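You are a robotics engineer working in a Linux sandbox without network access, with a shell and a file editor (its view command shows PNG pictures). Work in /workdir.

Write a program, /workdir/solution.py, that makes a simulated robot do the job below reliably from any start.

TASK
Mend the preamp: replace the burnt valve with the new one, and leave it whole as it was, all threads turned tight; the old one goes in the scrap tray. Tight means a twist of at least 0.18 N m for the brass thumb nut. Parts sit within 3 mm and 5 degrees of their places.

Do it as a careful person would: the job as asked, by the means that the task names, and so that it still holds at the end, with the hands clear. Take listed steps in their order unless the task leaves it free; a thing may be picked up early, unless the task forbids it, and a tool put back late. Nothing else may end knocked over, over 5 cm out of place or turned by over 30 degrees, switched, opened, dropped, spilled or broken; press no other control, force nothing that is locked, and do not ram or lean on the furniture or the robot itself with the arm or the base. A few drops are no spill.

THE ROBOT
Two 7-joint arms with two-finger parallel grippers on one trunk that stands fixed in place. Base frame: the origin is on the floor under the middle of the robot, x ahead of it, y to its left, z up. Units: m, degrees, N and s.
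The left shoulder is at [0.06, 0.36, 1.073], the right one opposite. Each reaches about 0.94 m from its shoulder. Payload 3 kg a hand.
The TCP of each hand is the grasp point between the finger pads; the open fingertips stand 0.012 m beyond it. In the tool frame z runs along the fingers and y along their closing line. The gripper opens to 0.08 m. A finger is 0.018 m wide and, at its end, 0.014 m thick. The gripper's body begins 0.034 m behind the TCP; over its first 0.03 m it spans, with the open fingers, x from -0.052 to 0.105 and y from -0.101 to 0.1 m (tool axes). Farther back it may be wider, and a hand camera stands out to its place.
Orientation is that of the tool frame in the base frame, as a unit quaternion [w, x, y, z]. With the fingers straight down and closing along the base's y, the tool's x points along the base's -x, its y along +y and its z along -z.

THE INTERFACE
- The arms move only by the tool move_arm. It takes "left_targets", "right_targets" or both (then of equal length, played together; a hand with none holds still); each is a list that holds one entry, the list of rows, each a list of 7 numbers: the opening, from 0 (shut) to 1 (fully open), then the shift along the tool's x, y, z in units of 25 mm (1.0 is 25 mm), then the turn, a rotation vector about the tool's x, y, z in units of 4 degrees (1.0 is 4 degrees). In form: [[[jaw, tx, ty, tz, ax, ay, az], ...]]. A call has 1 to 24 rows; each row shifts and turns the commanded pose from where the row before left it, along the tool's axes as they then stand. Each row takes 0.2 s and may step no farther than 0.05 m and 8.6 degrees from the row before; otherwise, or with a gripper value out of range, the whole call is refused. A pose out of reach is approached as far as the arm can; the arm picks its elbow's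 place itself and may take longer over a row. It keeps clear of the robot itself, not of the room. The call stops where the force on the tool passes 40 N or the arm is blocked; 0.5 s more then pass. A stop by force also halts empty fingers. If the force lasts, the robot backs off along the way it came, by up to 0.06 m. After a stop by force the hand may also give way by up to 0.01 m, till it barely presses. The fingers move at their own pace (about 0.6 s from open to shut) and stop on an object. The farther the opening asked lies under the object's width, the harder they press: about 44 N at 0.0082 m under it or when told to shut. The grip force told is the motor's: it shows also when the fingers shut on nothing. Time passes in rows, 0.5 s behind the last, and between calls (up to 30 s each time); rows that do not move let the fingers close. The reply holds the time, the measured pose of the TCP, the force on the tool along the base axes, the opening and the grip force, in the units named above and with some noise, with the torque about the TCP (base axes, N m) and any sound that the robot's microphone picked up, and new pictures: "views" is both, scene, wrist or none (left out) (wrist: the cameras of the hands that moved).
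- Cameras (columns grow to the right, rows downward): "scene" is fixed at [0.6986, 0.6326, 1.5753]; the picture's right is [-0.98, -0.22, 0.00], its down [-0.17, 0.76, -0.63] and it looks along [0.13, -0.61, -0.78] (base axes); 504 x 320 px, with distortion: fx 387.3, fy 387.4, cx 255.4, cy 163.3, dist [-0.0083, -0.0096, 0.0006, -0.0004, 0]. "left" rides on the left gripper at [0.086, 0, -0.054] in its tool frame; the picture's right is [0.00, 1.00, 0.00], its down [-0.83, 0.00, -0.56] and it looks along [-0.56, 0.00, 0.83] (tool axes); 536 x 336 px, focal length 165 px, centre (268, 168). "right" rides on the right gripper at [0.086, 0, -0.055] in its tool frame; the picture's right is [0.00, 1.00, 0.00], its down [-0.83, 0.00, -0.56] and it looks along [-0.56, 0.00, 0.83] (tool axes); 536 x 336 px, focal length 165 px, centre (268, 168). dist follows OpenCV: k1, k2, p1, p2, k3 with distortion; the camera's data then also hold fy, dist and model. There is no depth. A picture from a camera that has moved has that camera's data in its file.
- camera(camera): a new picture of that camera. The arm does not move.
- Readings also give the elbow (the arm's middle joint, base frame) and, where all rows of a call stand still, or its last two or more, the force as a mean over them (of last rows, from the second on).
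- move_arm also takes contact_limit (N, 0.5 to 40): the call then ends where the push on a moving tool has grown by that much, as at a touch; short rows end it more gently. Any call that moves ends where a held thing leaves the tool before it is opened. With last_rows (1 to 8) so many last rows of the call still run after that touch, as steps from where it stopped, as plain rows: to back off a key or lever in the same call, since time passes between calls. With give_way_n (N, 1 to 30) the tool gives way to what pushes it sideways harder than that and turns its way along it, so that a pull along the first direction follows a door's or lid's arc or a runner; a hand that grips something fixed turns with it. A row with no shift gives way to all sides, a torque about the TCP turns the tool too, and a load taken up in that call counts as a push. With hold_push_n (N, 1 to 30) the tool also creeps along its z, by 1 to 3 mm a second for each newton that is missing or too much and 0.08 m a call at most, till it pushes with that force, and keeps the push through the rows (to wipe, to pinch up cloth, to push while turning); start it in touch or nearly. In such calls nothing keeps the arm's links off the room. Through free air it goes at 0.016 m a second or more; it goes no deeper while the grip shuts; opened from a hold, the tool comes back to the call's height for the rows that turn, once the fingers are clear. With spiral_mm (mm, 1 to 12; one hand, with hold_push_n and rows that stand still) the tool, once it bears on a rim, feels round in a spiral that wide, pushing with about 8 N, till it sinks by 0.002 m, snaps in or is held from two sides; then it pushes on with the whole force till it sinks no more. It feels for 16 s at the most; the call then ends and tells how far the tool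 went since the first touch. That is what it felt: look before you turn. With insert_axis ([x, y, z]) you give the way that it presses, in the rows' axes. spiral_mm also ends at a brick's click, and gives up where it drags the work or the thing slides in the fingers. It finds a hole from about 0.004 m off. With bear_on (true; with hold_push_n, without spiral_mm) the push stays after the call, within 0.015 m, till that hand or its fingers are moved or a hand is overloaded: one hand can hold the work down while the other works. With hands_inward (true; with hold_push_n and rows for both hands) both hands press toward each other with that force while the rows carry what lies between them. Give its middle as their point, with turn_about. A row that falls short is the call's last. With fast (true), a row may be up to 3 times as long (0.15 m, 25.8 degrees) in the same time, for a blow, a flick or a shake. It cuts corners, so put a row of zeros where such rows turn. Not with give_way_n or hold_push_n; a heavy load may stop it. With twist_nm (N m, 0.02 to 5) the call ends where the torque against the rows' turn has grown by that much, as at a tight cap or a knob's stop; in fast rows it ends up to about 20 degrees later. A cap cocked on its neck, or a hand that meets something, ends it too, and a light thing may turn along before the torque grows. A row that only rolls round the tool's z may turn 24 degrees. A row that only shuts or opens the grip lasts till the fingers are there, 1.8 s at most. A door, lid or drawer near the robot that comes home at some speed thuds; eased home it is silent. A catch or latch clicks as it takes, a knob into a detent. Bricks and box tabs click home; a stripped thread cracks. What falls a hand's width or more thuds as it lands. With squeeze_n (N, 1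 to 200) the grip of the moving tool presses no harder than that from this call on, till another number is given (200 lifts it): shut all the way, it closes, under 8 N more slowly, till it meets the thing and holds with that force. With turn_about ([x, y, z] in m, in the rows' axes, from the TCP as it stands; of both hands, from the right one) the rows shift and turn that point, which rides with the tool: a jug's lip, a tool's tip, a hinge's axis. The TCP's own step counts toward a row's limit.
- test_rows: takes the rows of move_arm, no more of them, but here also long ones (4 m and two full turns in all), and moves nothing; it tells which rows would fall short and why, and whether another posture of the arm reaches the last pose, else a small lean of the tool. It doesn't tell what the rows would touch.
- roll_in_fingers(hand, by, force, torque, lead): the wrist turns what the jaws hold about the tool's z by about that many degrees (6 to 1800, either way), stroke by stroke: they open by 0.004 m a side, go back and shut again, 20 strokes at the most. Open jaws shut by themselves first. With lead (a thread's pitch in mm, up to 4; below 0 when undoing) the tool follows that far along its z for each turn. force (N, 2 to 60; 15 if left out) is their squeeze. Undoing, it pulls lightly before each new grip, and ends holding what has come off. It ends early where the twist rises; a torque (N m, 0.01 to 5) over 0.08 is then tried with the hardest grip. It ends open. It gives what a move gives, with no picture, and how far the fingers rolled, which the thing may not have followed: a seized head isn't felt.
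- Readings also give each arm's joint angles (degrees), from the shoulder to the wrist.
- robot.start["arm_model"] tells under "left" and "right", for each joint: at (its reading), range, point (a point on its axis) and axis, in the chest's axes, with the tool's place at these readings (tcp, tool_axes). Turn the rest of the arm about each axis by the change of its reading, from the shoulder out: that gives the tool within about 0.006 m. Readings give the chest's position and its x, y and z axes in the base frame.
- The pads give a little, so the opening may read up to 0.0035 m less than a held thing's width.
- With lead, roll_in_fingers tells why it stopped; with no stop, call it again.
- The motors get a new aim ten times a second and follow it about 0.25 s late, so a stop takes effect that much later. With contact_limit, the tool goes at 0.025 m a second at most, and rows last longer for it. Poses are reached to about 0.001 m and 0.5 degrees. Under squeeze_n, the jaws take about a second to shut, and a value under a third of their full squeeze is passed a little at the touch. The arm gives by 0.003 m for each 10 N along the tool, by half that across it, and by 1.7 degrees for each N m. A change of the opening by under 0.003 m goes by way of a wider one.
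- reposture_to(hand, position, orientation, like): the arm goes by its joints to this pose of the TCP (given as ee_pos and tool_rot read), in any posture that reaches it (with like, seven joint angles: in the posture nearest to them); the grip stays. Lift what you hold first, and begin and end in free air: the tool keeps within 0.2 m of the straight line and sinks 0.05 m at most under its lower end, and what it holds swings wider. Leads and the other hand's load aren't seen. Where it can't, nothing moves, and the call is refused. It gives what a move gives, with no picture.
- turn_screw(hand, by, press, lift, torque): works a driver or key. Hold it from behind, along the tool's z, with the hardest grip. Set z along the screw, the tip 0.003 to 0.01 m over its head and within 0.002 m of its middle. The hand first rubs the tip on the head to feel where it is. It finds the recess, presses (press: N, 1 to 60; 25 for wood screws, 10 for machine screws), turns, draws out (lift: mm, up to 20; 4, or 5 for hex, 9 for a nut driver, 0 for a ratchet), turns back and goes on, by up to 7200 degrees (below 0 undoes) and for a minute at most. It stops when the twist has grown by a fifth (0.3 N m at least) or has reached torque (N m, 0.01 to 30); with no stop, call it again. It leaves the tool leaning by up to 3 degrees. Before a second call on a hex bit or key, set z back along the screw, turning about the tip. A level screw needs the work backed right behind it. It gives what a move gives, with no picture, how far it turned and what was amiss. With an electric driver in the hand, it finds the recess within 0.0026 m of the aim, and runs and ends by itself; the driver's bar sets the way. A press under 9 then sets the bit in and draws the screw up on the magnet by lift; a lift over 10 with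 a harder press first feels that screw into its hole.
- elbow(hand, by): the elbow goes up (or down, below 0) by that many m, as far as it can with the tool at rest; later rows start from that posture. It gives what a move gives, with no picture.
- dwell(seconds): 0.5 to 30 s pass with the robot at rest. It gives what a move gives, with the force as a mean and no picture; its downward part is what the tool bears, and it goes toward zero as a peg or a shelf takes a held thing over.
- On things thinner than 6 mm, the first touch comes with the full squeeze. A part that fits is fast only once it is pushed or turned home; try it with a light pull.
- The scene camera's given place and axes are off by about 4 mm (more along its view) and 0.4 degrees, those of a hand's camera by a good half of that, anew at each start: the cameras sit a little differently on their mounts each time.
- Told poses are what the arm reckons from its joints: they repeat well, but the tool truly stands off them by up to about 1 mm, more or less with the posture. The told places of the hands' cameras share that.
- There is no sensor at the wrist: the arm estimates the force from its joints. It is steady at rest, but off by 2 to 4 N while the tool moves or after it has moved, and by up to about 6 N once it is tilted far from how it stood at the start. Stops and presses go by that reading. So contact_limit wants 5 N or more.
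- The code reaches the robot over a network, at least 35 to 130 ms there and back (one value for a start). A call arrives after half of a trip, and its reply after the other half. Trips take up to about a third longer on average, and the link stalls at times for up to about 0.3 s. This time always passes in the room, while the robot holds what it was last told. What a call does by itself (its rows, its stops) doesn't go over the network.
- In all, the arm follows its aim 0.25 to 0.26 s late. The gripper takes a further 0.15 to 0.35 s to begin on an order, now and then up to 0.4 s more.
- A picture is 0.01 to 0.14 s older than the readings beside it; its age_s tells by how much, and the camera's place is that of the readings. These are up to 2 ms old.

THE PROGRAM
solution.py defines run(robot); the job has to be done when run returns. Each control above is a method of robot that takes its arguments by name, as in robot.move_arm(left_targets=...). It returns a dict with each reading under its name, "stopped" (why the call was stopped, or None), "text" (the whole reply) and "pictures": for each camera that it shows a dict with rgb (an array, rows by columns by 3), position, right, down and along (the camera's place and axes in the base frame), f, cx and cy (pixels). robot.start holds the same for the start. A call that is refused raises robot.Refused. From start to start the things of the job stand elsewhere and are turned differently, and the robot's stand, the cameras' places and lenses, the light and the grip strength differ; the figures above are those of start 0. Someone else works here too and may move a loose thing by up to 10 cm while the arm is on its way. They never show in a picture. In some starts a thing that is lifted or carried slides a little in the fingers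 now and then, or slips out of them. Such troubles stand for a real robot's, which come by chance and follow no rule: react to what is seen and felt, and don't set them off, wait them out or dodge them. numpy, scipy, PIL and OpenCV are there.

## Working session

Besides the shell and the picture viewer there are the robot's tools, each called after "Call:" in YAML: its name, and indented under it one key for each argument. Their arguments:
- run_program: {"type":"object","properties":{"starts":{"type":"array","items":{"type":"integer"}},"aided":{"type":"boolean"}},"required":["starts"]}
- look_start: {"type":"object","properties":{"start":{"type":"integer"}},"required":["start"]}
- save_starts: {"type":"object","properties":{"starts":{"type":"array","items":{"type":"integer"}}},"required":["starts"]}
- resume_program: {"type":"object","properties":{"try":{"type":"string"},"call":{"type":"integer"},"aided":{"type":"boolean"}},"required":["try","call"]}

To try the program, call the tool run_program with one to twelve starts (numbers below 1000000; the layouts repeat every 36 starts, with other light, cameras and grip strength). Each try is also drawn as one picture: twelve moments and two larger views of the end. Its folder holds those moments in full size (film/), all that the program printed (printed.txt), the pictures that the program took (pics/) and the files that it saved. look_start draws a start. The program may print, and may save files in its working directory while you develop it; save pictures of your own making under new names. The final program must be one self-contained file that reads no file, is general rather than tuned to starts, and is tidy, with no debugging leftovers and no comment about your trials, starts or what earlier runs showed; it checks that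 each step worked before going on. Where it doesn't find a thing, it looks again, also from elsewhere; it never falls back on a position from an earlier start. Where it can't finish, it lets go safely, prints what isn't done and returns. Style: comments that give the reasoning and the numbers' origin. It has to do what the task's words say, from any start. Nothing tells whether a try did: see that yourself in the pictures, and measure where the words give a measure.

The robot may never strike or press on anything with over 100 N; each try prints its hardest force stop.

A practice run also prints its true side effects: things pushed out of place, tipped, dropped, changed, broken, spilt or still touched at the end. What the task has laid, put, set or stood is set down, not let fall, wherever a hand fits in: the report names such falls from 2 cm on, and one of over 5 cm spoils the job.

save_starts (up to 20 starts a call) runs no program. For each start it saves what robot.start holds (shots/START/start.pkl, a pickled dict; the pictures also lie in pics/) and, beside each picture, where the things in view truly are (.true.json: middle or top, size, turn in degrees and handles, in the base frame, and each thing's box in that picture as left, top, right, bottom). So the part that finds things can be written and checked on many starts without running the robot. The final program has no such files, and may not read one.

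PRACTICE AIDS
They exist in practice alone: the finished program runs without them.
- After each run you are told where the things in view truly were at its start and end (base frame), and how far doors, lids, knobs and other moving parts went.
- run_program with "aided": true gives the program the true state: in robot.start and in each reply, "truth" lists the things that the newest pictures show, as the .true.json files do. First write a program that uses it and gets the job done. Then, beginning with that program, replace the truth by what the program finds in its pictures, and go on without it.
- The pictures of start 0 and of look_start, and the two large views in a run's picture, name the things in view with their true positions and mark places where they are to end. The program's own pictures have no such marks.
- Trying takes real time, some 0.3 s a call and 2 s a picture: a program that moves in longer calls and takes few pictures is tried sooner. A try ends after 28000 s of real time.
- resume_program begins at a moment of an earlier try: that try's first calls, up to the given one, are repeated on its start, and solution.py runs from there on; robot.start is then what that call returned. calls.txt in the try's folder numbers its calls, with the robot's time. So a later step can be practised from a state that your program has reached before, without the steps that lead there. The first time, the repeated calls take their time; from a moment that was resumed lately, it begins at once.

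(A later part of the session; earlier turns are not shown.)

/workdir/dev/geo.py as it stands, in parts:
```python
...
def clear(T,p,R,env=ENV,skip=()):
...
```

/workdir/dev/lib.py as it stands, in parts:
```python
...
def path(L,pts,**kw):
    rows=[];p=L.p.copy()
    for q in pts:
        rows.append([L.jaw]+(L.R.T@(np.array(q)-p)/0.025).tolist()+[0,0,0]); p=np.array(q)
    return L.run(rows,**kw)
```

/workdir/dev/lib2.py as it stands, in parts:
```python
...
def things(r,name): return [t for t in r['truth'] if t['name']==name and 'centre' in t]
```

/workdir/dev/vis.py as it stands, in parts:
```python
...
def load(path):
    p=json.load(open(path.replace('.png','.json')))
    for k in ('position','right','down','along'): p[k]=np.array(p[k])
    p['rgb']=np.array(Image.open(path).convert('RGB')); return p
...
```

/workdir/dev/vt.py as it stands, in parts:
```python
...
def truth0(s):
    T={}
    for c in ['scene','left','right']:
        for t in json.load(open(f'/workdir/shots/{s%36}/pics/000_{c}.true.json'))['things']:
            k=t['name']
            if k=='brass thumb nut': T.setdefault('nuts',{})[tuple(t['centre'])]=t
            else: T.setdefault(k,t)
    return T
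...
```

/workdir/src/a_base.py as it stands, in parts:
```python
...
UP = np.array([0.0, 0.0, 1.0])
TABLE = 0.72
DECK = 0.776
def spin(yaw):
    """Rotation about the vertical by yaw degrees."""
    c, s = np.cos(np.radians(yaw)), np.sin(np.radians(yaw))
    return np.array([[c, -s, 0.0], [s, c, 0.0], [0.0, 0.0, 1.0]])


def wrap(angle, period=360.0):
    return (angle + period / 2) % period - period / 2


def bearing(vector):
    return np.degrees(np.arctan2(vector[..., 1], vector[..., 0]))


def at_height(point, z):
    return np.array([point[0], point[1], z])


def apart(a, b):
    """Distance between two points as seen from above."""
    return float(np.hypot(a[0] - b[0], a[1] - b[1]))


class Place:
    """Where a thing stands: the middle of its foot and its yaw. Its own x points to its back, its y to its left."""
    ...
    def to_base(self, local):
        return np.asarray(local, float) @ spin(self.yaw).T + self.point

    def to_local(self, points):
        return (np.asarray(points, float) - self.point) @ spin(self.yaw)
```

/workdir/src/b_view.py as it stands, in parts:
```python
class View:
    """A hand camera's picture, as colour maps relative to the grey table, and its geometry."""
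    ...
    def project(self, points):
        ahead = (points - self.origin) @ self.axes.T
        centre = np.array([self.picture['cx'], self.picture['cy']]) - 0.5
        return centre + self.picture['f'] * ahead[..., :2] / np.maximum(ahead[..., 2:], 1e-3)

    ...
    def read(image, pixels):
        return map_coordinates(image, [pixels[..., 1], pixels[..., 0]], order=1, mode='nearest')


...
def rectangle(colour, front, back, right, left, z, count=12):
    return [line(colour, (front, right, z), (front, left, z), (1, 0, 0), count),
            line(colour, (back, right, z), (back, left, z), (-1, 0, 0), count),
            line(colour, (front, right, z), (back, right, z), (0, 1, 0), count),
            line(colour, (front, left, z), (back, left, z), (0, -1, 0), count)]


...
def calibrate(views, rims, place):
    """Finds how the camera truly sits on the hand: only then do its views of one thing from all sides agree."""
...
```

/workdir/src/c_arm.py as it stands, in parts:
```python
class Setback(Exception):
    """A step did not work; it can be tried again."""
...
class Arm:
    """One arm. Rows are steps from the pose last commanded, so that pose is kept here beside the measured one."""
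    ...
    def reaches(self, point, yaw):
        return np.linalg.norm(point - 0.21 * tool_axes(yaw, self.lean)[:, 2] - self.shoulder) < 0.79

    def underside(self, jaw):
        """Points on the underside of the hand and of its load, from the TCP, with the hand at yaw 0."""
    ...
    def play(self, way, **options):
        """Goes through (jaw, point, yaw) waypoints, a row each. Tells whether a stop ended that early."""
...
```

```bash
cd /workdir && cat >> src/c_arm.py <<'EOF'

    def move(self, point=None, yaw=None, jaw=None, step=0.035, turn=7.0, **options):
        """A straight move, in rows of at most step m and turn degrees; what is left out stays as it is."""
        point = self.aim if point is None else np.asarray(point, float)
        yaw, jaw = self.yaw if yaw is None else yaw, self.jaw if jaw is None else jaw
        rows = max(np.linalg.norm(point - self.aim) / step, abs(yaw - self.yaw) / turn)
        shares = np.linspace(0, 1, max(1, int(np.ceil(rows - 1e-6))) + 1)[1:]
        return self.play([(jaw, self.aim + s * (point - self.aim), self.yaw + s * (yaw - self.yaw)) for s in shares],
                         **options)

    def move_to_height(self, z, **options):
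        return self.move(at_height(self.aim, z), **options)

    def touch_down(self, lowest):
        return self.move_to_height(lowest, step=0.002, contact_limit=5)

    def press(self, force, **options):
        self.play([(self.jaw, self.aim, self.yaw)] * 2, hold_push_n=force, **options)

    def look(self):
        picture = self.robot.camera(camera=self.side)['pictures'][self.side]
        view = View(picture, picture['rgb'].shape[0], self.mount_error)
        view.last_row = view.project(self.position + self.axes @ [0.011, 0, 0.014])[1]
        return view
EOF
cat > src/d_things.py <<'EOF'


class Thing:
    """Something on the table. blocks are (front, back, right, left, top) boxes in its own frame."""

    def __init__(self, name, blocks, rims, period=None):
        self.name, self.blocks, self.rims, self.period = name, blocks, rims, period
        self.spot = self.holder = self.seat = None

    @property
    def place(self):
        return Place(self.holder.place.to_base(self.seat), self.holder.place.yaw) if self.holder else self.spot

    def stand(self, place):
        self.spot, self.holder = place, None

    def sit(self, holder, seat):
        self.holder, self.seat = holder, np.array(seat, float)


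class Part(Thing):
    """A thing to be gripped: width between the pads, TCP height over its foot, and its place on the preamp."""

    def __init__(self, name, blocks, rims, width, grip, home, lip, push, parking, period=None):
        super().__init__(name, blocks, rims, period)
        self.width, self.grip, self.home, self.lip, self.push = width, grip, np.array(home, float), lip, push
        self.parking = parking
        self.opening = min(width + 0.026, 0.08)


def square(half, top):
    return -half, half, -half, half, top


DECK_RIMS = rectangle('red', -0.0412, 0.108, -0.145, 0.105, 0, 30)


def make_preamp():
    return Thing('preamp', [(-0.058, 0.108, -0.145, 0.105, 0), (0.044, 0.099, -0.136, -0.066, 0.058),
                            (0.064, 0.092, 0.058, 0.086, 0.046), (-0.018, 0.018, -0.07, 0.07, 0.013)], DECK_RIMS, 360)


def make_spare_tray():
    return Thing('spare valve tray', [square(0.05, 0.012), square(0.021, 0.019)], [], 90)


def make_scrap_tray():
    walls = [(-0.05, -0.045, -0.065, 0.065, 0.028), (0.045, 0.05, -0.065, 0.065, 0.028),
             (-0.05, 0.05, -0.065, -0.06, 0.028), (-0.05, 0.05, 0.06, 0.065, 0.028)]
    return Thing('scrap tray', walls, [], 180)


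def make_nut(side):
    return Part('brass thumb nut', [square(0.013, 0.016)], [], 0.024, 0.018, (0, side * 0.066, 0.009), 0.004, 5,
                (0.62, 0.3 - side * 0.035))


def make_cage():
    return Part('valve cage', [square(0.027, 0.07), (-0.014, 0.014, -0.082, 0.082, 0.003)], [], 0.054, 0.044,
                (0, 0, 0), 0.013, 6, (0.62, 0.13), 180)


def make_can():
    return Part('valve shield can', [square(0.017, 0.058)], [], 0.033, 0.029, (0, 0, 0.002), 0.011, 8, (0.67, 0.44))


def make_valve(name):
    return Part(name, [square(0.011, 0.05)], [], 0.021, 0.029, (0, 0, 0.002), 0.011, 13, (0.62, -0.06))
EOF
cat > src/e_job.py <<'EOF'


class Job:
    def __init__(self, robot):
        self.left = Arm(robot, 'left', 0, (0.58, 0.42, 1.0))
        self.right = Arm(robot, 'right', 0, (0.52, -0.4, 1.02))
        self.preamp, self.spare_tray, self.scrap_tray = make_preamp(), make_spare_tray(), make_scrap_tray()
        self.nuts, self.cage, self.can = [make_nut(1), make_nut(-1)], make_cage(), make_can()
        self.burnt, self.new = make_valve('burnt valve'), make_valve('new valve')
        self.things = [self.preamp, self.spare_tray, self.scrap_tray, *self.nuts, self.cage, self.can, self.burnt,
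                       self.new]

    # ---- Moving among the things ----

    def floor(self, arm, points, yaws, jaw, margin, skip=None):
        """For each pose, the lowest TCP height that keeps hand and load over everything within margin of them."""
        under = arm.underside(jaw)
        turned = np.stack([under @ spin(yaw).T for yaw in yaws]) + np.asarray(points)[:, None]
        floor = np.full(len(turned), TABLE - under[:, 2].min())
        for thing in self.things:
            if thing.place is None or thing in (skip, arm.held):
                continue
            x, y, _ = np.moveaxis(thing.place.to_local(turned), -1, 0)
            for front, back, right, left, top in thing.blocks:
                near = (x > front - margin) & (x < back + margin) & (y > right - margin) & (y < left + margin)
                floor = np.maximum(floor, np.where(near, thing.place.point[2] + top - under[:, 2], 0).max(1))
        return floor

    def travel(self, arm, point, yaw, jaw=None):
        """Up, across and down, no higher than need be; it ends over point if something would be in the way there."""
        jaw = arm.jaw if jaw is None else jaw
        floor = self.floor(arm, np.linspace(arm.aim, point, 40), np.linspace(arm.yaw, yaw, 40), max(jaw, arm.jaw),
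                           0.02) + 0.02
        end = at_height(point, max(point[2], floor[-1]))
        legs = [(at_height(arm.aim, max(floor.max(), arm.aim[2])), arm.yaw, arm.jaw),
                (at_height(end, max(floor.max(), end[2])), yaw, jaw), (end, yaw, jaw)]
        for leg in legs:
            if np.linalg.norm(leg[0] - arm.aim) > 1e-4 or leg[1:] != (arm.yaw, arm.jaw):
                if arm.move(*leg):
                    raise Setback(f'the {arm.side} hand met something on its way')

    def roomy_pose(self, arm, poses, jaw, skip=None):
        """The first of these (point, yaw) poses that has room for the hand; less room will do only if none has more."""
        poses = [pose for pose in poses if arm.reaches(*pose)]
        if poses:
            points, yaws = map(np.array, zip(*poses))
            for margin in (0.025, 0.015, 0.008, 0.003):
                free = self.floor(arm, points, yaws, jaw, margin, skip) < points[:, 2] - 0.003
                if free.any():
                    return poses[free.argmax()]
        raise Setback(f'there is no room for the {arm.side} hand')

    def rest(self, arm):
        self.travel(arm, arm.rest, 0)

    # ---- Finding the things ----

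    def sight(self, arm, thing, view):
        raise NotImplementedError

    def search(self, arm, thing):
        """Looks for a thing from one lookout after another, the nearest to its last known place first."""
        lookouts = [np.array([x, y, 0.96]) for x in (0.62, 0.74) for y in np.arange(-0.3, 0.61, 0.15)]
        if thing.place:
            lookouts.sort(key=lambda point: apart(point, thing.place.point))
        for point in lookouts:
            if arm.reaches(point, 0):
                self.travel(arm, point, 0)
                if self.sight(arm, thing, arm.look()):
                    return
        raise Setback(f'the {thing.name} was not found')

    def locate(self, arm, thing, viewpoint):
        """Looks at a thing from close by, again and again until it stands where it was last seen."""
        for _ in range(5):
            before = thing.place
            self.travel(arm, *viewpoint())
            if not self.sight(arm, thing, arm.look()):
                self.search(arm, thing)
            elif apart(before.point, thing.place.point) < 0.01 and abs(before.yaw - thing.place.yaw) < 5:
                return
        raise Setback(f'the {thing.name} does not keep its place')

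    def locate_preamp(self, jaw=None):
        self.locate(self.left, self.preamp, lambda: (at_height(self.preamp.place.point, 0.9), self.preamp.place.yaw, jaw))

    def survey(self):
        arm = self.left
        self.right.move(self.right.rest, 0)
        for self.right.lean in (7.5, 15):
            self.right.move()
        arm.move((0.68, 0.13, 1.0), 0, 0.08)
        view = arm.look()
        for thing in [thing for thing in self.things[:3] if not self.sight(arm, thing, view)]:
            self.search(arm, thing)
        for part in (*self.nuts, self.cage, self.can, self.burnt):
            part.sit(self.preamp, part.home)
        self.new.sit(self.spare_tray, (0, 0, 0.005))
        self.locate_preamp()
        place, views = self.preamp.place, [arm.look()]
        for turn in (60, 0, -90, -150):
            arm.move(at_height(place.point, 0.94), place.yaw + turn)
            views.append(arm.look())
        mount_error, place, miss = calibrate(views, DECK_RIMS, place)
        if miss > 0.5:
            raise Setback('the views of the preamp do not agree')
        arm.mount_error = mount_error

    # ---- Picking up and setting down ----

    def grasp_pose(self, arm, part):
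        place = part.place
        if part.holder is self.preamp or part.period:
            yaws = [place.yaw]
        else:
            yaws = sorted(range(-60, 91, 10), key=abs)
        point = place.point + part.grip * UP
        if part.holder is self.preamp:
            return point, yaws[0]
        return self.roomy_pose(arm, [(point, yaw) for yaw in yaws], part.opening, part)

    def pick(self, arm, part):
        def viewpoint():
            point, yaw = self.grasp_pose(arm, part)
            return point + 0.07 * UP, yaw, part.opening

        if part.holder is self.preamp:
            self.locate_preamp(part.opening)
        else:
            self.locate(arm, part.holder or part, viewpoint)
        point, yaw = self.grasp_pose(arm, part)
        self.travel(arm, point, yaw, part.opening)
        if arm.move(point, step=0.005, contact_limit=8):
            raise Setback(f'the fingers met something on the way to the {part.name}')
        arm.move(jaw=0)
        if abs(arm.gap - part.width) > 0.004:
            arm.move(jaw=part.opening)
            raise Setback(f'the fingers missed the {part.name}')
        arm.held, arm.held_yaw = part, part.place.yaw - yaw
        if arm.move(point + 0.016 * UP, step=0.003):
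            raise Setback(f'the {part.name} is stuck')
        part.stand(None)

    def release(self, arm):
        part, arm.held = arm.held, None
        part.stand(Place(arm.position - part.grip * UP, arm.yaw + arm.held_yaw))
        arm.move(jaw=part.opening)

    def set_down(self, arm, point, yaw):
        part = arm.held
        self.travel(arm, point, yaw)
        arm.move(point + 0.012 * UP, step=0.02)
        if not arm.touch_down(point[2] - 0.012):
            raise Setback(f'the {part.name} found nothing to stand on')
        self.release(arm)
        part.spot.point[2] = point[2] - part.grip

    def park(self, arm):
        """Stands the held part on a free patch of the table, near to where it is least in the way."""
        part = arm.held
        spots = [np.array([x, y, TABLE + part.grip]) for x in np.arange(0.62, 0.75, 0.025)
                 for y in np.arange(-0.2, 0.6, 0.025)]
        spots.sort(key=lambda spot: apart(spot, part.parking))
        self.set_down(arm, *self.roomy_pose(arm, [(spot, 0) for spot in spots], part.opening))

    def take_off(self, part):
        if part.holder:
            self.pick(self.left, part)
            self.park(self.left)

    def scrap(self):
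        arm, part, tray = self.right, self.burnt, self.scrap_tray

        def pose():
            shifts = sorted(((x, y, 0.004 + part.grip) for x in (-0.025, 0, 0.025) for y in (-0.03, -0.015, 0, 0.015, 0.03)),
                            key=np.linalg.norm)
            return self.roomy_pose(arm, [(tray.place.to_base(shift), yaw) for shift in shifts
                                         for yaw in sorted(range(-60, 91, 15), key=abs)], part.opening)

        self.rest(self.left)
        self.pick(arm, part)
        self.locate(arm, tray, lambda: (tray.place.point + [-0.04, 0, 0.14], 0))
        self.set_down(arm, *pose())
        part.sit(tray, tray.place.to_local(part.place.point))
        self.rest(arm)

    # ---- Fitting ----

    def lower_onto_seat(self, part, yaw, feel_round):
        """Brings the held part down on its seat, feeling for it if it lands on the lip. Tells how high it then stands."""
        arm = self.left
        seat = self.preamp.place.to_base(part.home) + part.grip * UP
        self.travel(arm, seat, yaw)
        arm.move(seat + (part.lip + 0.008) * UP, step=0.005, contact_limit=8) or arm.touch_down(seat[2] - 0.008)
        if feel_round or arm.position[2] - seat[2] > 0.55 * part.lip:
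            arm.press(part.push, spiral_mm=4.5)
        else:
            arm.press(part.push)
        return arm.position[2] - seat[2]

    def fit(self, part):
        arm = self.left
        self.pick(arm, part)
        for attempt in range(2):
            self.locate_preamp()
            arm.sounds.clear()
            height = self.lower_onto_seat(part, self.preamp.place.yaw - arm.held_yaw, attempt > 0)
            if abs(height) < 0.5 * part.lip and (part is self.cage or arm.sounds[-1:] == ['snap']):
                self.release(arm)
                part.sit(self.preamp, part.home)
                return
            arm.move(arm.aim + 0.016 * UP, step=0.003)
        raise Setback(f'the {part.name} does not go home')

    # ---- The nuts ----

    def window(self, nut):
        """The yaws between which the hand can turn a nut without meeting the cage."""
        middle = self.preamp.place.yaw - 90 * np.sign(nut.home[1])
        return middle - 30, min(middle + 30, HIGHEST_YAW)

    def turn(self, nut, begin, end, degrees):
        """Turns a nut by strokes from one yaw to the other; the hand stands at the latter and ends there, shut."""
        arm = self.left
        yaws = np.linspace(begin, end, int(np.ceil(abs(end - begin) / 21)) + 1)
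        for _ in range(int(np.ceil(degrees / (2 * abs(end - begin))))):
            point = arm.aim + 0.3 * at_height(arm.position - arm.aim, 0)
            stroke = [(0.031, point, yaw) for yaw in yaws[::-1]] + [(0, point, yaw) for yaw in (*yaws, end)]
            if arm.play(stroke * 2) or abs(arm.gap - nut.width) > 0.004:
                raise Setback('the fingers lost the nut')

    def holds_fast(self):
        """Pulls lightly on the gripped nut and comes back."""
        arm, point = self.left, self.left.aim
        fast = arm.move(point + 0.005 * UP, step=0.001, contact_limit=5)
        arm.move(point, step=0.002)
        return fast

    def grip_nut(self, nut):
        """Grips a nut on its stud; the hand yields to a light grip from two sides, which tells where the stud is."""
        arm = self.left
        self.locate_preamp(0.036)
        low, high = self.window(nut)
        point = nut.place.point + nut.grip * UP
        self.travel(arm, point, low)
        if arm.move(point, step=0.005, contact_limit=8):
            raise Setback('the fingers met something on the way to a nut')
        for yaw in (low, high, low, high):
            arm.move(point, yaw)
            arm.move(jaw=0.022)
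            point = point + arm.aim_axes[:, 1] * (arm.aim_axes[:, 1] @ (arm.position - point))
            arm.move(point, jaw=0.033)
        return low, high

    def unscrew(self, nut):
        arm = self.left
        if not nut.holder:
            return
        low, high = self.grip_nut(nut)
        arm.move(yaw=low)
        arm.move(jaw=0)
        arm.move(yaw=high, turn=4)
        self.turn(nut, low, high, THREAD)
        for _ in range(6):
            if not self.holds_fast():
                break
            self.turn(nut, low, high, 200)
        else:
            raise Setback('a nut does not come off')
        nut.home[:2] = self.preamp.place.to_local(arm.position)[:2]
        arm.held, arm.held_yaw = nut, 0.0
        nut.stand(None)
        self.park(arm)

    def screw_on(self, nut):
        arm = self.left
        self.pick(arm, nut)
        for attempt in range(3):
            self.locate_preamp()
            low, high = self.window(nut)
            if self.lower_onto_seat(nut, high, attempt > 0) < 0.5 * nut.lip + 0.002 * attempt:
                arm.move(yaw=low, turn=6)
                if self.holds_fast():
                    break
        else:
            raise Setback('a nut does not take its thread')
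        arm.held = None
        nut.sit(self.preamp, nut.home)
        self.turn(nut, high, low, THREAD - 300)
        stops = 0
        for _ in range(14):
            arm.move(jaw=0.031)
            arm.move(yaw=high)
            arm.move(jaw=0)
            stops = stops + 1 if arm.move(yaw=low, turn=4, twist_nm=0.35) else 0
            if stops == 2:
                arm.move(jaw=0.036)
                return
        raise Setback('a nut does not get tight')

    # ---- The whole job ----

    def steps(self):
        first, second = self.nuts
        return [('find the preamp and the trays', self.survey),
                ('take off the left nut', lambda: self.unscrew(first)),
                ('take off the right nut', lambda: self.unscrew(second)),
                ('take off the cage', lambda: self.take_off(self.cage)),
                ('take off the shield can', lambda: self.take_off(self.can)),
                ('pull the burnt valve', lambda: self.take_off(self.burnt)),
                ('put the burnt valve in the scrap tray', self.scrap),
                ('fit the new valve', lambda: self.fit(self.new)),
                ('fit the shield can', lambda: self.fit(self.can)),
                ('fit the cage', lambda: self.fit(self.cage)),
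                ('screw on the left nut', lambda: self.screw_on(first)),
                ('screw on the right nut', lambda: self.screw_on(second))]

    def recover(self):
        """Empties the hands: a held part is stood on the table, so that the next try grips it anew."""
        for arm in (self.right, self.left):
            if arm.held:
                self.park(arm)
            elif arm.jaw == 0:
                arm.move(jaw=arm.gap + 0.008)
        self.rest(self.right)

    def attempt(self, name, step):
        for again in range(4):
            try:
                if again:
                    self.recover()
                step()
                return True
            except Setback as setback:
                print(f'{name}: {setback}')
        return False

    def do(self):
        steps = self.steps()
        while steps and self.attempt(*steps[0]):
            steps.pop(0)
        self.attempt('clear the hands', lambda: (self.recover(), self.rest(self.left)))
        print('Not done: ' + '; '.join(name for name, _ in steps) if steps else 'The preamp is mended.')


THREAD = 2160
HIGHEST_YAW = 105
EOF
cat > src/f_run.py <<'EOF'


def run(robot):
    Job(robot).do()
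EOF
grep -n "window\|^\[" runs/009_start14/printed.txt runs/009_start0/printed.txt | cut -c1-160 | head -40; python - <<'EOF'
import sys; sys.path.insert(0,'/workdir/dev'); from vt import *
print([(s,truth0(s)['preamp']['yaw']+90) for s in range(36)])
EOF
```

```text
runs/009_start14/printed.txt:12:[  7.9  49.4   9.   85.   -9.3  46.4 -19.6]
runs/009_start14/printed.txt:25:[  8.8  49.4   8.   84.9  -8.4  46.5 -20.2]
runs/009_start14/printed.txt:29:[  8.7  49.2   7.9  85.2  -8.   46.  -20.7]
runs/009_start14/printed.txt:41:[ 26.7  63.8  -8.1  45.8   7.6  70.7 101.1]
runs/009_start14/printed.txt:42:window 27.900000000000006
runs/009_start14/printed.txt:44:[ 41.7  71.3 -46.2  44.2  44.6  76.6 118.6]
runs/009_start14/printed.txt:46:[ 40.6  70.3 -42.6  44.5  41.1  75.6  91.4]
runs/009_start14/printed.txt:56:[ 39.8  78.4 -43.3  41.3  45.3  71.3 119.4]
runs/009_start14/printed.txt:61:[ 40.1  79.5 -45.8  40.2  47.8  72.5 119.5]
runs/009_start14/printed.txt:65:[ 40.5  78.8 -45.3  41.6  47.3  71.6 119.3]
runs/009_start14/printed.txt:69:[ 40.5  78.2 -44.   42.3  45.8  70.8 118.9]
runs/009_start14/printed.txt:73:[ 40.6  79.1 -46.   41.5  48.1  71.9 118.8]
runs/009_start14/printed.txt:77:[ 40.5  78.4 -44.4  42.2  46.2  71.  118.9]
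runs/009_start14/printed.txt:81:[ 40.7  78.7 -45.2  41.9  47.1  71.4 118.8]
runs/009_start0/printed.txt:12:[  4.2  56.1  11.8  73.  -12.4  52.3 -49.3]
runs/009_start0/printed.txt:25:[  4.9  55.6  10.7  73.7 -11.1  51.6 -49.8]
runs/009_start0/printed.txt:29:[  4.8  55.3  10.7  74.2 -11.   51.6 -50.3]
runs/009_start0/printed.txt:41:[26.5 53.2 -6.4 64.8  5.7 62.3 72.2]
runs/009_start0/printed.txt:42:window 56.8
runs/009_start0/printed.txt:44:[ 42.7  58.2 -33.7  64.2  31.2  65.8 118.7]
runs/009_start0/printed.txt:46:[ 37.4  55.7 -24.1  64.3  22.1  64.1  65.2]
runs/009_start0/printed.txt:56:[ 40.7  64.9 -30.2  62.7  31.8  59.7 118.9]
runs/009_start0/printed.txt:61:[ 40.2  64.8 -29.3  62.5  30.5  59.6 119.2]
runs/009_start0/printed.txt:65:[ 40.2  64.8 -29.4  62.6  30.8  59.7 119. ]
runs/009_start0/printed.txt:69:[ 40.9  65.1 -30.6  62.6  31.9  59.9 118.6]
[(0, -8.0), (1, 8.0), (2, 7.0), (3, -21.0), (4, -7.0), (5, 6.0), (6, 13.0), (7, 14.0), (8, -14.0), (9, -1.0), (10, -9.0), (11, 0.0), (12, -16.0), (13, 10.0), (14, 20.0), (15, -8.0), (16, -4.0), (17, -11.0), (18, -4.0), (19, 7.0), (20, 13.0), (21, -8.0), (22, -21.0), (23, -2.0), (24, -11.0), (25, 13.0), (26, -2.0), (27, 7.0), (28, -12.0), (29, -15.0), (30, 4.0), (31, -3.0), (32, -20.0), (33, 16.0), (34, -4.0), (35, -15.0)]
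```

```bash
cd /workdir && cat > dev/w_log.py <<'EOF'


import pickle
np.set_printoptions(suppress=True, linewidth=200, precision=4)
LOG = open('log.txt', 'w')
def log(*a): print(*a, file=LOG, flush=True)
def brief(truth, names=None):
    return ' '.join(f"{t['name'].split()[-2][:5]}{t['name'].split()[-1][:5]}{t.get('centre', t.get('top'))}y{t.get('yaw')}t{t.get('tilt')}".replace(', ', ',') if ' ' in t['name'] else f"{t['name']}{t['centre']}y{t['yaw']}t{t['tilt']}".replace(', ', ',') for t in truth if 'knob' not in t['name'] and (not names or t['name'] in names))
class Spy:
    def __init__(s, robot): s.r, s.start, s.Refused, s.n, s.t, s.truth = robot, robot.start, robot.Refused, 0, 0, None
    def move_arm(s, **kw):
        r = s.r.move_arm(**kw); s.n += 1; s.t = r['t']; k = 'left_' if 'left_targets' in kw else 'right_'
        w, x, y, z = r[k + 'tool_rot']; R = Rotation.from_quat([x, y, z, w]).as_matrix()
        log(f"  {s.n} t{r['t']:.0f} {k[0]} n{len(kw[k + 'targets'][0])}", {a: b for a, b in kw.items() if 'targets' not in a} or '', np.array(r[k + 'ee_pos']), f"y{wrap(bearing(R[:, 1]) - 90):.1f} g{r[k + 'finger_gap']} F{r[k + 'force']} Tz{r[k + 'torque'][2]}", (r['stopped'] or '')[:110], r.get('heard') or '')
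        return r
    def camera(s, **kw):
        r = s.r.camera(**kw); s.n += 1; s.truth = r.get('truth')
        if s.truth: log(f'  {s.n} TRUE', brief(s.truth))
        return r
    def __getattr__(s, name):
        def call(**kw):
            s.n += 1; r = getattr(s.r, name)(**kw); log(f'  {s.n} {name}', kw, r.get('stopped')); return r
        return call
def true_place(thing, truth):
    found = [t for t in truth or [] if t['name'] == thing.name]
    if not found: return None
    t = min(found, key=lambda t: apart(t.get('centre', t.get('top')), thing.place.point)) if thing.place else found[0]
    c, yaw = np.array(t.get('centre', t.get('top'))), t['yaw'] + 90
    if thing.name == 'preamp': return Place(at_height(c - spin(yaw) @ [0.033, -0.02, 0], DECK), wrap(yaw))
    if thing.period and thing.place: yaw = thing.place.yaw + wrap(yaw - thing.place.yaw, thing.period)
    elif thing.place: yaw = thing.place.yaw
    if t.get('tilt', 0) > 10: log('TILTED', t)
    return Place(at_height(c, TABLE), wrap(yaw))
SHOTS = []
class Logged(Job):
    def __init__(s, robot):
        s.spy = Spy(robot); super().__init__(s.spy)
    def attempt(s, name, step):
        log('==', name, s.spy.n, s.spy.t); return super().attempt(name, step)
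    def recover(s):
        log('== recover'); s.left.look(); super().recover()
    def keep(s, arm, thing, view):
        with open('shots.pkl', 'ab') as f:
            pickle.dump(dict(n=s.spy.n, picture=view.picture, last_row=view.last_row, mount=arm.mount_error, name=thing.name, truth=s.spy.truth, side=arm.side, held=arm.held and arm.held.name, tcp=arm.position, axes=arm.axes, jaw=arm.gap,
                             prior=thing.place and (thing.place.point, thing.place.yaw)), f)
EOF
cat > dev/w_truth.py <<'EOF'
class Aided(Logged):
    def sight(s, arm, thing, view):
        s.keep(arm, thing, view)
        place = true_place(thing, s.spy.truth)
        if place:
            if thing.place and apart(place.point, thing.place.point) > 0.005: print(f'MOVED {thing.name} {thing.place.point} -> {place.point} t{s.spy.t}')
            thing.stand(place)
        return place is not None
    def release(s, arm):
        part = arm.held; super().release(arm); s.keep(arm, part, arm.look())
def run(robot):
    job = Aided(robot)
    try: job.do()
    finally: job.left.look(); job.spy.camera(camera='scene'); print('t', job.spy.t, 'calls', job.spy.n)
EOF
cat > dev/mk.sh <<'EOF'
#!/bin/bash
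cd /workdir; cat src/a_base.py src/b_view.py src/c_arm.py src/d_things.py src/e_job.py "$@" > solution.py; python -m pyflakes solution.py 2>/dev/null; python -c "import ast;ast.parse(open('solution.py').read())"; wc -l solution.py
EOF
chmod +x dev/mk.sh; dev/mk.sh dev/w_log.py dev/w_truth.py
cat > dev/fake.py <<'EOF'
# kinematic stand-in: catches coding errors and refused rows without the simulator
import sys,pickle,os; sys.path.insert(0,'/workdir/dev')
import numpy as np
from scipy.spatial.transform import Rotation as Rot
src=open('/workdir/solution.py').read(); os.makedirs('/tmp/fk',exist_ok=True); os.chdir('/tmp/fk'); exec(src)
from vt import truth0
class Fake:
    class Refused(Exception): pass
    def __init__(s,k):
        s.start=pickle.load(open(f'/workdir/shots/{k}/start.pkl','rb')); s.st=dict(s.start); s.T=truth0(k); s.t=0
    def move_arm(s,**kw):
        k='left_' if 'left_targets' in kw else 'right_'; w,x,y,z=s.st[k+'tool_rot']; R=Rot.from_quat([x,y,z,w]).as_matrix(); p=np.array(s.st[k+'ee_pos'])
        rows=kw[k+'targets'][0]; assert 1<=len(rows)<=24
        for r in rows:
            r=np.array(r); assert 0<=r[0]<=1 and np.linalg.norm(r[1:4])<=2
            assert np.linalg.norm(r[4:])*4<=8.6 or (np.abs(r[1:6]).max()<1e-6 and abs(r[6])<=6),r
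            p=p+R@r[1:4]*.025; R=R@Rot.from_rotvec(np.radians(r[4:]*4)).as_matrix()
        x,y,z,w=Rot.from_matrix(R).as_quat(); s.t+=len(rows)*.2+.6
        stop=None
        if kw.get('contact_limit')==5 and rows[0][3]>0: stop="x"; p=p+[0,0,0.008]
        if kw.get('contact_limit')==5 and rows[0][3]<0 and J.step.startswith('screw') or 'twist_nm' in kw: stop='y'
        s.st.update({k+'ee_pos':p.tolist(),k+'tool_rot':[w,x,y,z],k+'finger_gap':r[0]*.08 or J.w,'t':s.t,'stopped':stop,'heard':'snap'}); return dict(s.st)
    def camera(s,camera): return dict(truth=[])
class F(Logged):
    def attempt(s,name,step):
        s.step=name; s.w=.054 if 'cage' in name else .033 if 'can' in name else .023; print(name,round(s.spy.t)); return super().attempt(name,step)
    def sight(s,arm,thing,view):
        if thing.place is None: thing.stand(true_place(thing,[t for t in s.spy.r.T.values() if 'name' in t]))
        return True
Arm.look=lambda s:None
calibrate=lambda v,r,p:(np.zeros(6),p,0)
J=F(Fake(int(sys.argv[1]))); J.do()
EOF
time python dev/fake.py 14; grep -v " n2[0-9]\| n1[26] " /tmp/fk/log.txt | sed -n '1,400p' | awk '/take off the cage/,/fit the shield/' | cut -c1-90 | sed -e 's/F\[.*//' 
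```

```text
787 solution.py
find the preamp and the trays 0
take off the left nut 18
take off the right nut 139
take off the cage 327
take off the shield can 346
pull the burnt valve 366
put the burnt valve in the scrap tray 385
fit the new valve 412
fit the new valve: there is no room for the left hand
fit the new valve: there is no room for the left hand
fit the new valve: there is no room for the left hand
fit the new valve: there is no room for the left hand
clear the hands 412
Not done: fit the new valve; fit the shield can; fit the cage; screw on the left nut; screw on the right nut
== take off the cage 124 327.4
  125 t329 l n5  [0.62  0.375 0.878] y0.0 g0.05 
  126 t331 l n9  [0.7721 0.1105 0.9   ] y20.0 g0.08 
  127 t332 l n1  [0.7721 0.1105 0.878 ] y20.0 g0.08 
  129 t336 l n1  [0.7721 0.1105 0.82  ] y20.0 g0.054 
  130 t338 l n6  [0.7721 0.1105 0.836 ] y20.0 g0.054 
  131 t339 l n2  [0.7721 0.1105 0.895 ] y20.0 g0.054 
  132 t340 l n5  [0.62  0.125 0.895] y-0.0 g0.054 
  133 t342 l n4  [0.62  0.125 0.779] y-0.0 g0.054 
  134 t343 l n1  [0.62  0.125 0.776] y-0.0 g0.054 
  136 t346 l n1  [0.62  0.125 0.76 ] y-0.0 g0.08 
== take off the shield can 136 346.40000000000003
  137 t348 l n4  [0.62  0.125 0.868] y-0.0 g0.08 
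  138 t349 l n5  [0.7721 0.1105 0.9   ] y20.0 g0.059000000000000004 
  139 t350 l n1  [0.7721 0.1105 0.868 ] y20.0 g0.059000000000000004 
  140 t353 l n13 {'contact_limit': 8} [0.7721 0.1105 0.807 ] y20.0 g0.059000000000000004 F
  141 t354 l n1  [0.7721 0.1105 0.807 ] y20.0 g0.033 
  142 t356 l n6  [0.7721 0.1105 0.823 ] y20.0 g0.033 
  143 t357 l n2  [0.7721 0.1105 0.872 ] y20.0 g0.033 
  144 t360 l n11  [0.67  0.45  0.872] y-0.0 g0.033 
  145 t361 l n4  [0.67  0.45  0.764] y-0.0 g0.033 
  146 t362 l n1  [0.67  0.45  0.761] y-0.0 g0.033 
  148 t366 l n1  [0.67  0.45  0.745] y-0.0 g0.059000000000000004 
== pull the burnt valve 148 365.80000000000007
  149 t367 l n4  [0.67 0.45 0.86] y-0.0 g0.059000000000000004 
  150 t370 l n11  [0.7721 0.1105 0.9   ] y20.0 g0.047 
  151 t371 l n2  [0.7721 0.1105 0.86  ] y20.0 g0.047 
  152 t374 l n11 {'contact_limit': 8} [0.7721 0.1105 0.807 ] y20.0 g0.047 
  153 t375 l n1  [0.7721 0.1105 0.807 ] y20.0 g0.023 
  154 t376 l n6  [0.7721 0.1105 0.823 ] y20.0 g0.023 
  155 t377 l n1  [0.7721 0.1105 0.833 ] y20.0 g0.023 
  156 t379 l n7  [ 0.62  -0.05   0.833] y0.0 g0.023 
  157 t380 l n2  [ 0.62  -0.05   0.764] y0.0 g0.023 
  158 t381 l n1  [ 0.62  -0.05   0.761] y0.0 g0.023 
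  160 t385 l n1  [ 0.62  -0.05   0.745] y0.0 g0.047 
== put the burnt valve in the scrap tray 160 384.8000000000001
  161 t386 l n3  [ 0.62  -0.05   0.822] y0.0 g0.047 
  162 t390 l n15  [0.58 0.42 1.  ] y0.0 g0.047 
  164 t393 r n1  [ 0.62   -0.05    0.8039] y0.0 g0.047 
  165 t396 r n11 {'contact_limit': 8} [ 0.62  -0.05   0.749] y0.0 g0.047 
  166 t397 r n1  [ 0.62  -0.05   0.749] y0.0 g0.023 
  167 t399 r n6  [ 0.62  -0.05   0.765] y0.0 g0.023 
  168 t400 r n1  [ 0.62  -0.05   0.792] y0.0 g0.023 
  169 t401 r n6  [ 0.76  -0.131  0.86 ] y0.0 g0.023 
  170 t403 r n3  [ 0.8   -0.131  0.792] y0.0 g0.023 
  171 t403 r n1  [ 0.8    -0.131   0.7683] y0.0 g0.023 
  172 t404 r n1  [ 0.8   -0.131  0.765] y0.0 g0.023 
  174 t408 r n1  [ 0.8   -0.131  0.749] y0.0 g0.047 
  175 t409 r n2  [ 0.8    -0.131   0.8079] y0.0 g0.047 
  176 t412 r n13  [ 0.52 -0.4   1.02] y0.0 g0.047 
== fit the new valve 176 412.2000000000002
== recover
== recover
== recover
== clear the hands 176 412.2000000000002
== recover
real	0m1.361s
user	0m1.195s
sys	0m0.137s
```

```bash
cd /workdir && sed -i 's/< points\[:, 2\] - 0.003/< points[:, 2] - 0.002/' src/e_job.py && dev/mk.sh dev/w_log.py dev/w_truth.py && for s in $(seq 0 35); do python dev/fake.py $s | grep -v "^take\|^find\|^pull\|^put the.* [0-9]*$\|^fit.* [0-9]*$\|^screw.* [0-9]*$" | tr '\n' ' '; grep -A12 "== fit the new" /tmp/fk/log.txt | grep "contact_limit': 8" | head -1| sed -e 's/.*\] y/y/;s/ g.*//' | tr '\n' ' ';  grep -B12 "== fit the new" /tmp/fk/log.txt | grep "contact_limit': 5" | tail -1| sed -e 's/.*} //;s/ g.*//'; done 2>&1 | cut -c1-150 | sed -e 's/clear the hands//;s/The preamp is mended.//' | paste - - - 
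```

```text
787 solution.py
 654  y-10.0 [ 0.801 -0.172  0.749] y0.0	 671  y-20.0 [ 0.795 -0.172  0.749] y0.0	Traceback (most recent call last):
  File "/workdir/dev/fake.py", line 32, in <module>	    J=F(Fake(int(sys.argv[1]))); J.do()	                                 ~~~~^^
  File "<string>", line 721, in do	  File "/workdir/dev/fake.py", line 26, in attempt	    s.step=name; s.w=.054 if 'cage' in name else .033 if 'can' in name else .023; print(name,round(s.spy.t)); return super().attempt(name,step)
                                                                                                                     ~~~~~~~~~~~~~~~^^^^^^^^^^^	  File "<string>", line 767, in attempt	  File "<string>", line 713, in attempt
  File "<string>", line 480, in survey	  File "<string>", line 466, in locate_preamp	  File "<string>", line 458, in locate
  File "<string>", line 413, in travel	  File "<string>", line 402, in floor	  File "<string>", line 325, in place
AttributeError: 'NoneType' object has no attribute 'to_base'	Traceback (most recent call last):	  File "/workdir/dev/fake.py", line 32, in <module>
    J=F(Fake(int(sys.argv[1]))); J.do()	                                 ~~~~^^	  File "<string>", line 721, in do
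  File "/workdir/dev/fake.py", line 26, in attempt	    s.step=name; s.w=.054 if 'cage' in name else .033 if 'can' in name else .023; print(name,round(s.spy.t)); return super().attempt(name,step)	                                                                                                                     ~~~~~~~~~~~~~~~^^^^^^^^^^^
  File "<string>", line 767, in attempt	  File "<string>", line 713, in attempt	  File "<string>", line 480, in survey
  File "<string>", line 466, in locate_preamp	  File "<string>", line 458, in locate	  File "<string>", line 413, in travel
  File "<string>", line 402, in floor	  File "<string>", line 325, in place	AttributeError: 'NoneType' object has no attribute 'to_base'
 653  y0.0 [ 0.801 -0.165  0.749] y0.0	Traceback (most recent call last):	  File "/workdir/dev/fake.py", line 32, in <module>
    J=F(Fake(int(sys.argv[1]))); J.do()	                                 ~~~~^^	  File "<string>", line 721, in do
  File "/workdir/dev/fake.py", line 26, in attempt	    s.step=name; s.w=.054 if 'cage' in name else .033 if 'can' in name else .023; print(name,round(s.spy.t)); return super().attempt(name,step)	                                                                                                                     ~~~~~~~~~~~~~~~^^^^^^^^^^^
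  File "<string>", line 767, in attempt	  File "<string>", line 713, in attempt	  File "<string>", line 480, in survey
  File "<string>", line 466, in locate_preamp	  File "<string>", line 458, in locate	  File "<string>", line 413, in travel
  File "<string>", line 402, in floor	  File "<string>", line 325, in place	AttributeError: 'NoneType' object has no attribute 'to_base'
Traceback (most recent call last):	  File "/workdir/dev/fake.py", line 32, in <module>	    J=F(Fake(int(sys.argv[1]))); J.do()
  File "<string>", line 713, in attempt	  File "<string>", line 480, in survey	  File "<string>", line 466, in locate_preamp
  File "<string>", line 458, in locate	  File "<string>", line 413, in travel	  File "<string>", line 402, in floor
  File "<string>", line 325, in place	AttributeError: 'NoneType' object has no attribute 'to_base'	 701  y-30.0 [ 0.824 -0.187  0.749] y0.0
Traceback (most recent call last):	  File "/workdir/dev/fake.py", line 32, in <module>	    J=F(Fake(int(sys.argv[1]))); J.do()
  File "<string>", line 713, in attempt	  File "<string>", line 480, in survey	  File "<string>", line 466, in locate_preamp
  File "<string>", line 458, in locate	  File "<string>", line 413, in travel	  File "<string>", line 402, in floor
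  File "<string>", line 325, in place	AttributeError: 'NoneType' object has no attribute 'to_base'	Traceback (most recent call last):
  File "/workdir/dev/fake.py", line 32, in <module>	    J=F(Fake(int(sys.argv[1]))); J.do()	                                 ~~~~^^
  File "<string>", line 721, in do	  File "/workdir/dev/fake.py", line 26, in attempt	    s.step=name; s.w=.054 if 'cage' in name else .033 if 'can' in name else .023; print(name,round(s.spy.t)); return super().attempt(name,step)
                                                                                                                     ~~~~~~~~~~~~~~~^^^^^^^^^^^	  File "<string>", line 767, in attempt	  File "<string>", line 713, in attempt
  File "<string>", line 480, in survey	  File "<string>", line 466, in locate_preamp	  File "<string>", line 458, in locate
  File "<string>", line 413, in travel	  File "<string>", line 402, in floor	  File "<string>", line 325, in place
AttributeError: 'NoneType' object has no attribute 'to_base'	Traceback (most recent call last):	  File "/workdir/dev/fake.py", line 32, in <module>
    J=F(Fake(int(sys.argv[1]))); J.do()	                                 ~~~~^^	  File "<string>", line 721, in do
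  File "/workdir/dev/fake.py", line 26, in attempt	    s.step=name; s.w=.054 if 'cage' in name else .033 if 'can' in name else .023; print(name,round(s.spy.t)); return super().attempt(name,step)	                                                                                                                     ~~~~~~~~~~~~~~~^^^^^^^^^^^
  File "<string>", line 767, in attempt	  File "<string>", line 713, in attempt	  File "<string>", line 480, in survey
  File "<string>", line 466, in locate_preamp	  File "<string>", line 458, in locate	  File "<string>", line 413, in travel
  File "<string>", line 402, in floor	  File "<string>", line 325, in place	AttributeError: 'NoneType' object has no attribute 'to_base'
 673  y-0.0 [ 0.802 -0.119  0.749] y15.0	Traceback (most recent call last):	  File "/workdir/dev/fake.py", line 32, in <module>
    J=F(Fake(int(sys.argv[1]))); J.do()	                                 ~~~~^^	  File "<string>", line 721, in do
  File "/workdir/dev/fake.py", line 26, in attempt	    s.step=name; s.w=.054 if 'cage' in name else .033 if 'can' in name else .023; print(name,round(s.spy.t)); return super().attempt(name,step)	                                                                                                                     ~~~~~~~~~~~~~~~^^^^^^^^^^^
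  File "<string>", line 767, in attempt	  File "<string>", line 713, in attempt	  File "<string>", line 480, in survey
  File "<string>", line 466, in locate_preamp	  File "<string>", line 458, in locate	  File "<string>", line 413, in travel
  File "<string>", line 402, in floor	  File "<string>", line 325, in place	AttributeError: 'NoneType' object has no attribute 'to_base'
 678  y10.0 [ 0.809 -0.176  0.749] y0.0	 758  y-20.0 [ 0.8   -0.131  0.749] y0.0	Traceback (most recent call last):
  File "/workdir/dev/fake.py", line 32, in <module>	    J=F(Fake(int(sys.argv[1]))); J.do()	                                 ~~~~^^
  File "<string>", line 721, in do	  File "/workdir/dev/fake.py", line 26, in attempt	    s.step=name; s.w=.054 if 'cage' in name else .033 if 'can' in name else .023; print(name,round(s.spy.t)); return super().attempt(name,step)
                                                                                                                     ~~~~~~~~~~~~~~~^^^^^^^^^^^	  File "<string>", line 767, in attempt	  File "<string>", line 713, in attempt
  File "<string>", line 480, in survey	  File "<string>", line 466, in locate_preamp	  File "<string>", line 458, in locate
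  File "<string>", line 413, in travel	  File "<string>", line 402, in floor	  File "<string>", line 325, in place
AttributeError: 'NoneType' object has no attribute 'to_base'	 664  y0.0 [ 0.816 -0.122  0.749] y30.0	 645  y0.0 [ 0.806 -0.148  0.749] y15.0
Traceback (most recent call last):	  File "/workdir/dev/fake.py", line 32, in <module>	    J=F(Fake(int(sys.argv[1]))); J.do()
  File "<string>", line 713, in attempt	  File "<string>", line 480, in survey	  File "<string>", line 466, in locate_preamp
  File "<string>", line 458, in locate	  File "<string>", line 413, in travel	  File "<string>", line 402, in floor
  File "<string>", line 325, in place	AttributeError: 'NoneType' object has no attribute 'to_base'	Traceback (most recent call last):
  File "/workdir/dev/fake.py", line 32, in <module>	    J=F(Fake(int(sys.argv[1]))); J.do()	                                 ~~~~^^
  File "<string>", line 721, in do	  File "/workdir/dev/fake.py", line 26, in attempt	    s.step=name; s.w=.054 if 'cage' in name else .033 if 'can' in name else .023; print(name,round(s.spy.t)); return super().attempt(name,step)
                                                                                                                     ~~~~~~~~~~~~~~~^^^^^^^^^^^	  File "<string>", line 767, in attempt	  File "<string>", line 713, in attempt
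  File "<string>", line 480, in survey	  File "<string>", line 466, in locate_preamp	  File "<string>", line 458, in locate
  File "<string>", line 413, in travel	  File "<string>", line 402, in floor	  File "<string>", line 325, in place
AttributeError: 'NoneType' object has no attribute 'to_base'	Traceback (most recent call last):	  File "/workdir/dev/fake.py", line 32, in <module>
    J=F(Fake(int(sys.argv[1]))); J.do()	                                 ~~~~^^	  File "<string>", line 721, in do
  File "/workdir/dev/fake.py", line 26, in attempt	    s.step=name; s.w=.054 if 'cage' in name else .033 if 'can' in name else .023; print(name,round(s.spy.t)); return super().attempt(name,step)	                                                                                                                     ~~~~~~~~~~~~~~~^^^^^^^^^^^
  File "<string>", line 767, in attempt	  File "<string>", line 713, in attempt	  File "<string>", line 480, in survey
  File "<string>", line 466, in locate_preamp	  File "<string>", line 458, in locate	  File "<string>", line 413, in travel
  File "<string>", line 402, in floor	  File "<string>", line 325, in place	AttributeError: 'NoneType' object has no attribute 'to_base'
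Traceback (most recent call last):	  File "/workdir/dev/fake.py", line 32, in <module>	    J=F(Fake(int(sys.argv[1]))); J.do()
  File "<string>", line 713, in attempt	  File "<string>", line 480, in survey	  File "<string>", line 466, in locate_preamp
  File "<string>", line 458, in locate	  File "<string>", line 413, in travel	  File "<string>", line 402, in floor
  File "<string>", line 325, in place	AttributeError: 'NoneType' object has no attribute 'to_base'	Traceback (most recent call last):
  File "/workdir/dev/fake.py", line 32, in <module>	    J=F(Fake(int(sys.argv[1]))); J.do()	                                 ~~~~^^
  File "<string>", line 721, in do	  File "/workdir/dev/fake.py", line 26, in attempt	    s.step=name; s.w=.054 if 'cage' in name else .033 if 'can' in name else .023; print(name,round(s.spy.t)); return super().attempt(name,step)
                                                                                                                     ~~~~~~~~~~~~~~~^^^^^^^^^^^	  File "<string>", line 767, in attempt	  File "<string>", line 713, in attempt
  File "<string>", line 480, in survey	  File "<string>", line 466, in locate_preamp	  File "<string>", line 458, in locate
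  File "<string>", line 413, in travel	  File "<string>", line 402, in floor	  File "<string>", line 325, in place
AttributeError: 'NoneType' object has no attribute 'to_base'	 667  y-0.0 [ 0.805 -0.15   0.749] y0.0	Traceback (most recent call last):
  File "/workdir/dev/fake.py", line 32, in <module>	    J=F(Fake(int(sys.argv[1]))); J.do()	                                 ~~~~^^
  File "<string>", line 721, in do	  File "/workdir/dev/fake.py", line 26, in attempt	    s.step=name; s.w=.054 if 'cage' in name else .033 if 'can' in name else .023; print(name,round(s.spy.t)); return super().attempt(name,step)
                                                                                                                     ~~~~~~~~~~~~~~~^^^^^^^^^^^	  File "<string>", line 767, in attempt	  File "<string>", line 713, in attempt
  File "<string>", line 480, in survey	  File "<string>", line 466, in locate_preamp	  File "<string>", line 458, in locate
  File "<string>", line 413, in travel	  File "<string>", line 402, in floor	  File "<string>", line 325, in place
AttributeError: 'NoneType' object has no attribute 'to_base'	 697  y0.0 [ 0.799 -0.178  0.749] y-15.0	 666  y-0.0 [ 0.795 -0.188  0.749] y-0.0
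 666  y-30.0 [ 0.817 -0.143  0.749] y30.0	Traceback (most recent call last):	  File "/workdir/dev/fake.py", line 32, in <module>
    J=F(Fake(int(sys.argv[1]))); J.do()	                                 ~~~~^^	  File "<string>", line 721, in do
  File "/workdir/dev/fake.py", line 26, in attempt	    s.step=name; s.w=.054 if 'cage' in name else .033 if 'can' in name else .023; print(name,round(s.spy.t)); return super().attempt(name,step)	                                                                                                                     ~~~~~~~~~~~~~~~^^^^^^^^^^^
  File "<string>", line 767, in attempt	  File "<string>", line 713, in attempt	  File "<string>", line 480, in survey
  File "<string>", line 466, in locate_preamp	  File "<string>", line 458, in locate	  File "<string>", line 413, in travel
  File "<string>", line 402, in floor	  File "<string>", line 325, in place	AttributeError: 'NoneType' object has no attribute 'to_base'
 634  y-0.0 [ 0.809 -0.154  0.749] y0.0	 653  y-10.0 [ 0.797 -0.176  0.749] y0.0	Traceback (most recent call last):
  File "/workdir/dev/fake.py", line 32, in <module>	    J=F(Fake(int(sys.argv[1]))); J.do()	                                 ~~~~^^
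  File "<string>", line 721, in do	  File "/workdir/dev/fake.py", line 26, in attempt	    s.step=name; s.w=.054 if 'cage' in name else .033 if 'can' in name else .023; print(name,round(s.spy.t)); return super().attempt(name,step)
                                                                                                                     ~~~~~~~~~~~~~~~^^^^^^^^^^^	  File "<string>", line 767, in attempt	  File "<string>", line 713, in attempt
  File "<string>", line 480, in survey	  File "<string>", line 466, in locate_preamp	  File "<string>", line 458, in locate
  File "<string>", line 413, in travel	  File "<string>", line 402, in floor	  File "<string>", line 325, in place
AttributeError: 'NoneType' object has no attribute 'to_base'	 636  y20.0 [ 0.814 -0.17   0.749] y0.0	Traceback (most recent call last):
  File "/workdir/dev/fake.py", line 32, in <module>	    J=F(Fake(int(sys.argv[1]))); J.do()	                                 ~~~~^^
  File "<string>", line 721, in do	  File "/workdir/dev/fake.py", line 26, in attempt	    s.step=name; s.w=.054 if 'cage' in name else .033 if 'can' in name else .023; print(name,round(s.spy.t)); return super().attempt(name,step)
                                                                                                                     ~~~~~~~~~~~~~~~^^^^^^^^^^^	  File "<string>", line 767, in attempt	  File "<string>", line 713, in attempt
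  File "<string>", line 480, in survey	  File "<string>", line 466, in locate_preamp	  File "<string>", line 458, in locate
  File "<string>", line 413, in travel	  File "<string>", line 402, in floor	  File "<string>", line 325, in place
AttributeError: 'NoneType' object has no attribute 'to_base'	 662  y0.0 [ 0.825 -0.123  0.749] y-30.0	Traceback (most recent call last):
  File "/workdir/dev/fake.py", line 32, in <module>	    J=F(Fake(int(sys.argv[1]))); J.do()	                                 ~~~~^^
  File "<string>", line 721, in do	  File "/workdir/dev/fake.py", line 26, in attempt	    s.step=name; s.w=.054 if 'cage' in name else .033 if 'can' in name else .023; print(name,round(s.spy.t)); return super().attempt(name,step)
                                                                                                                     ~~~~~~~~~~~~~~~^^^^^^^^^^^	  File "<string>", line 767, in attempt	  File "<string>", line 713, in attempt
  File "<string>", line 480, in survey	  File "<string>", line 466, in locate_preamp	  File "<string>", line 458, in locate
  File "<string>", line 413, in travel	  File "<string>", line 402, in floor	  File "<string>", line 325, in place
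AttributeError: 'NoneType' object has no attribute 'to_base'		
```

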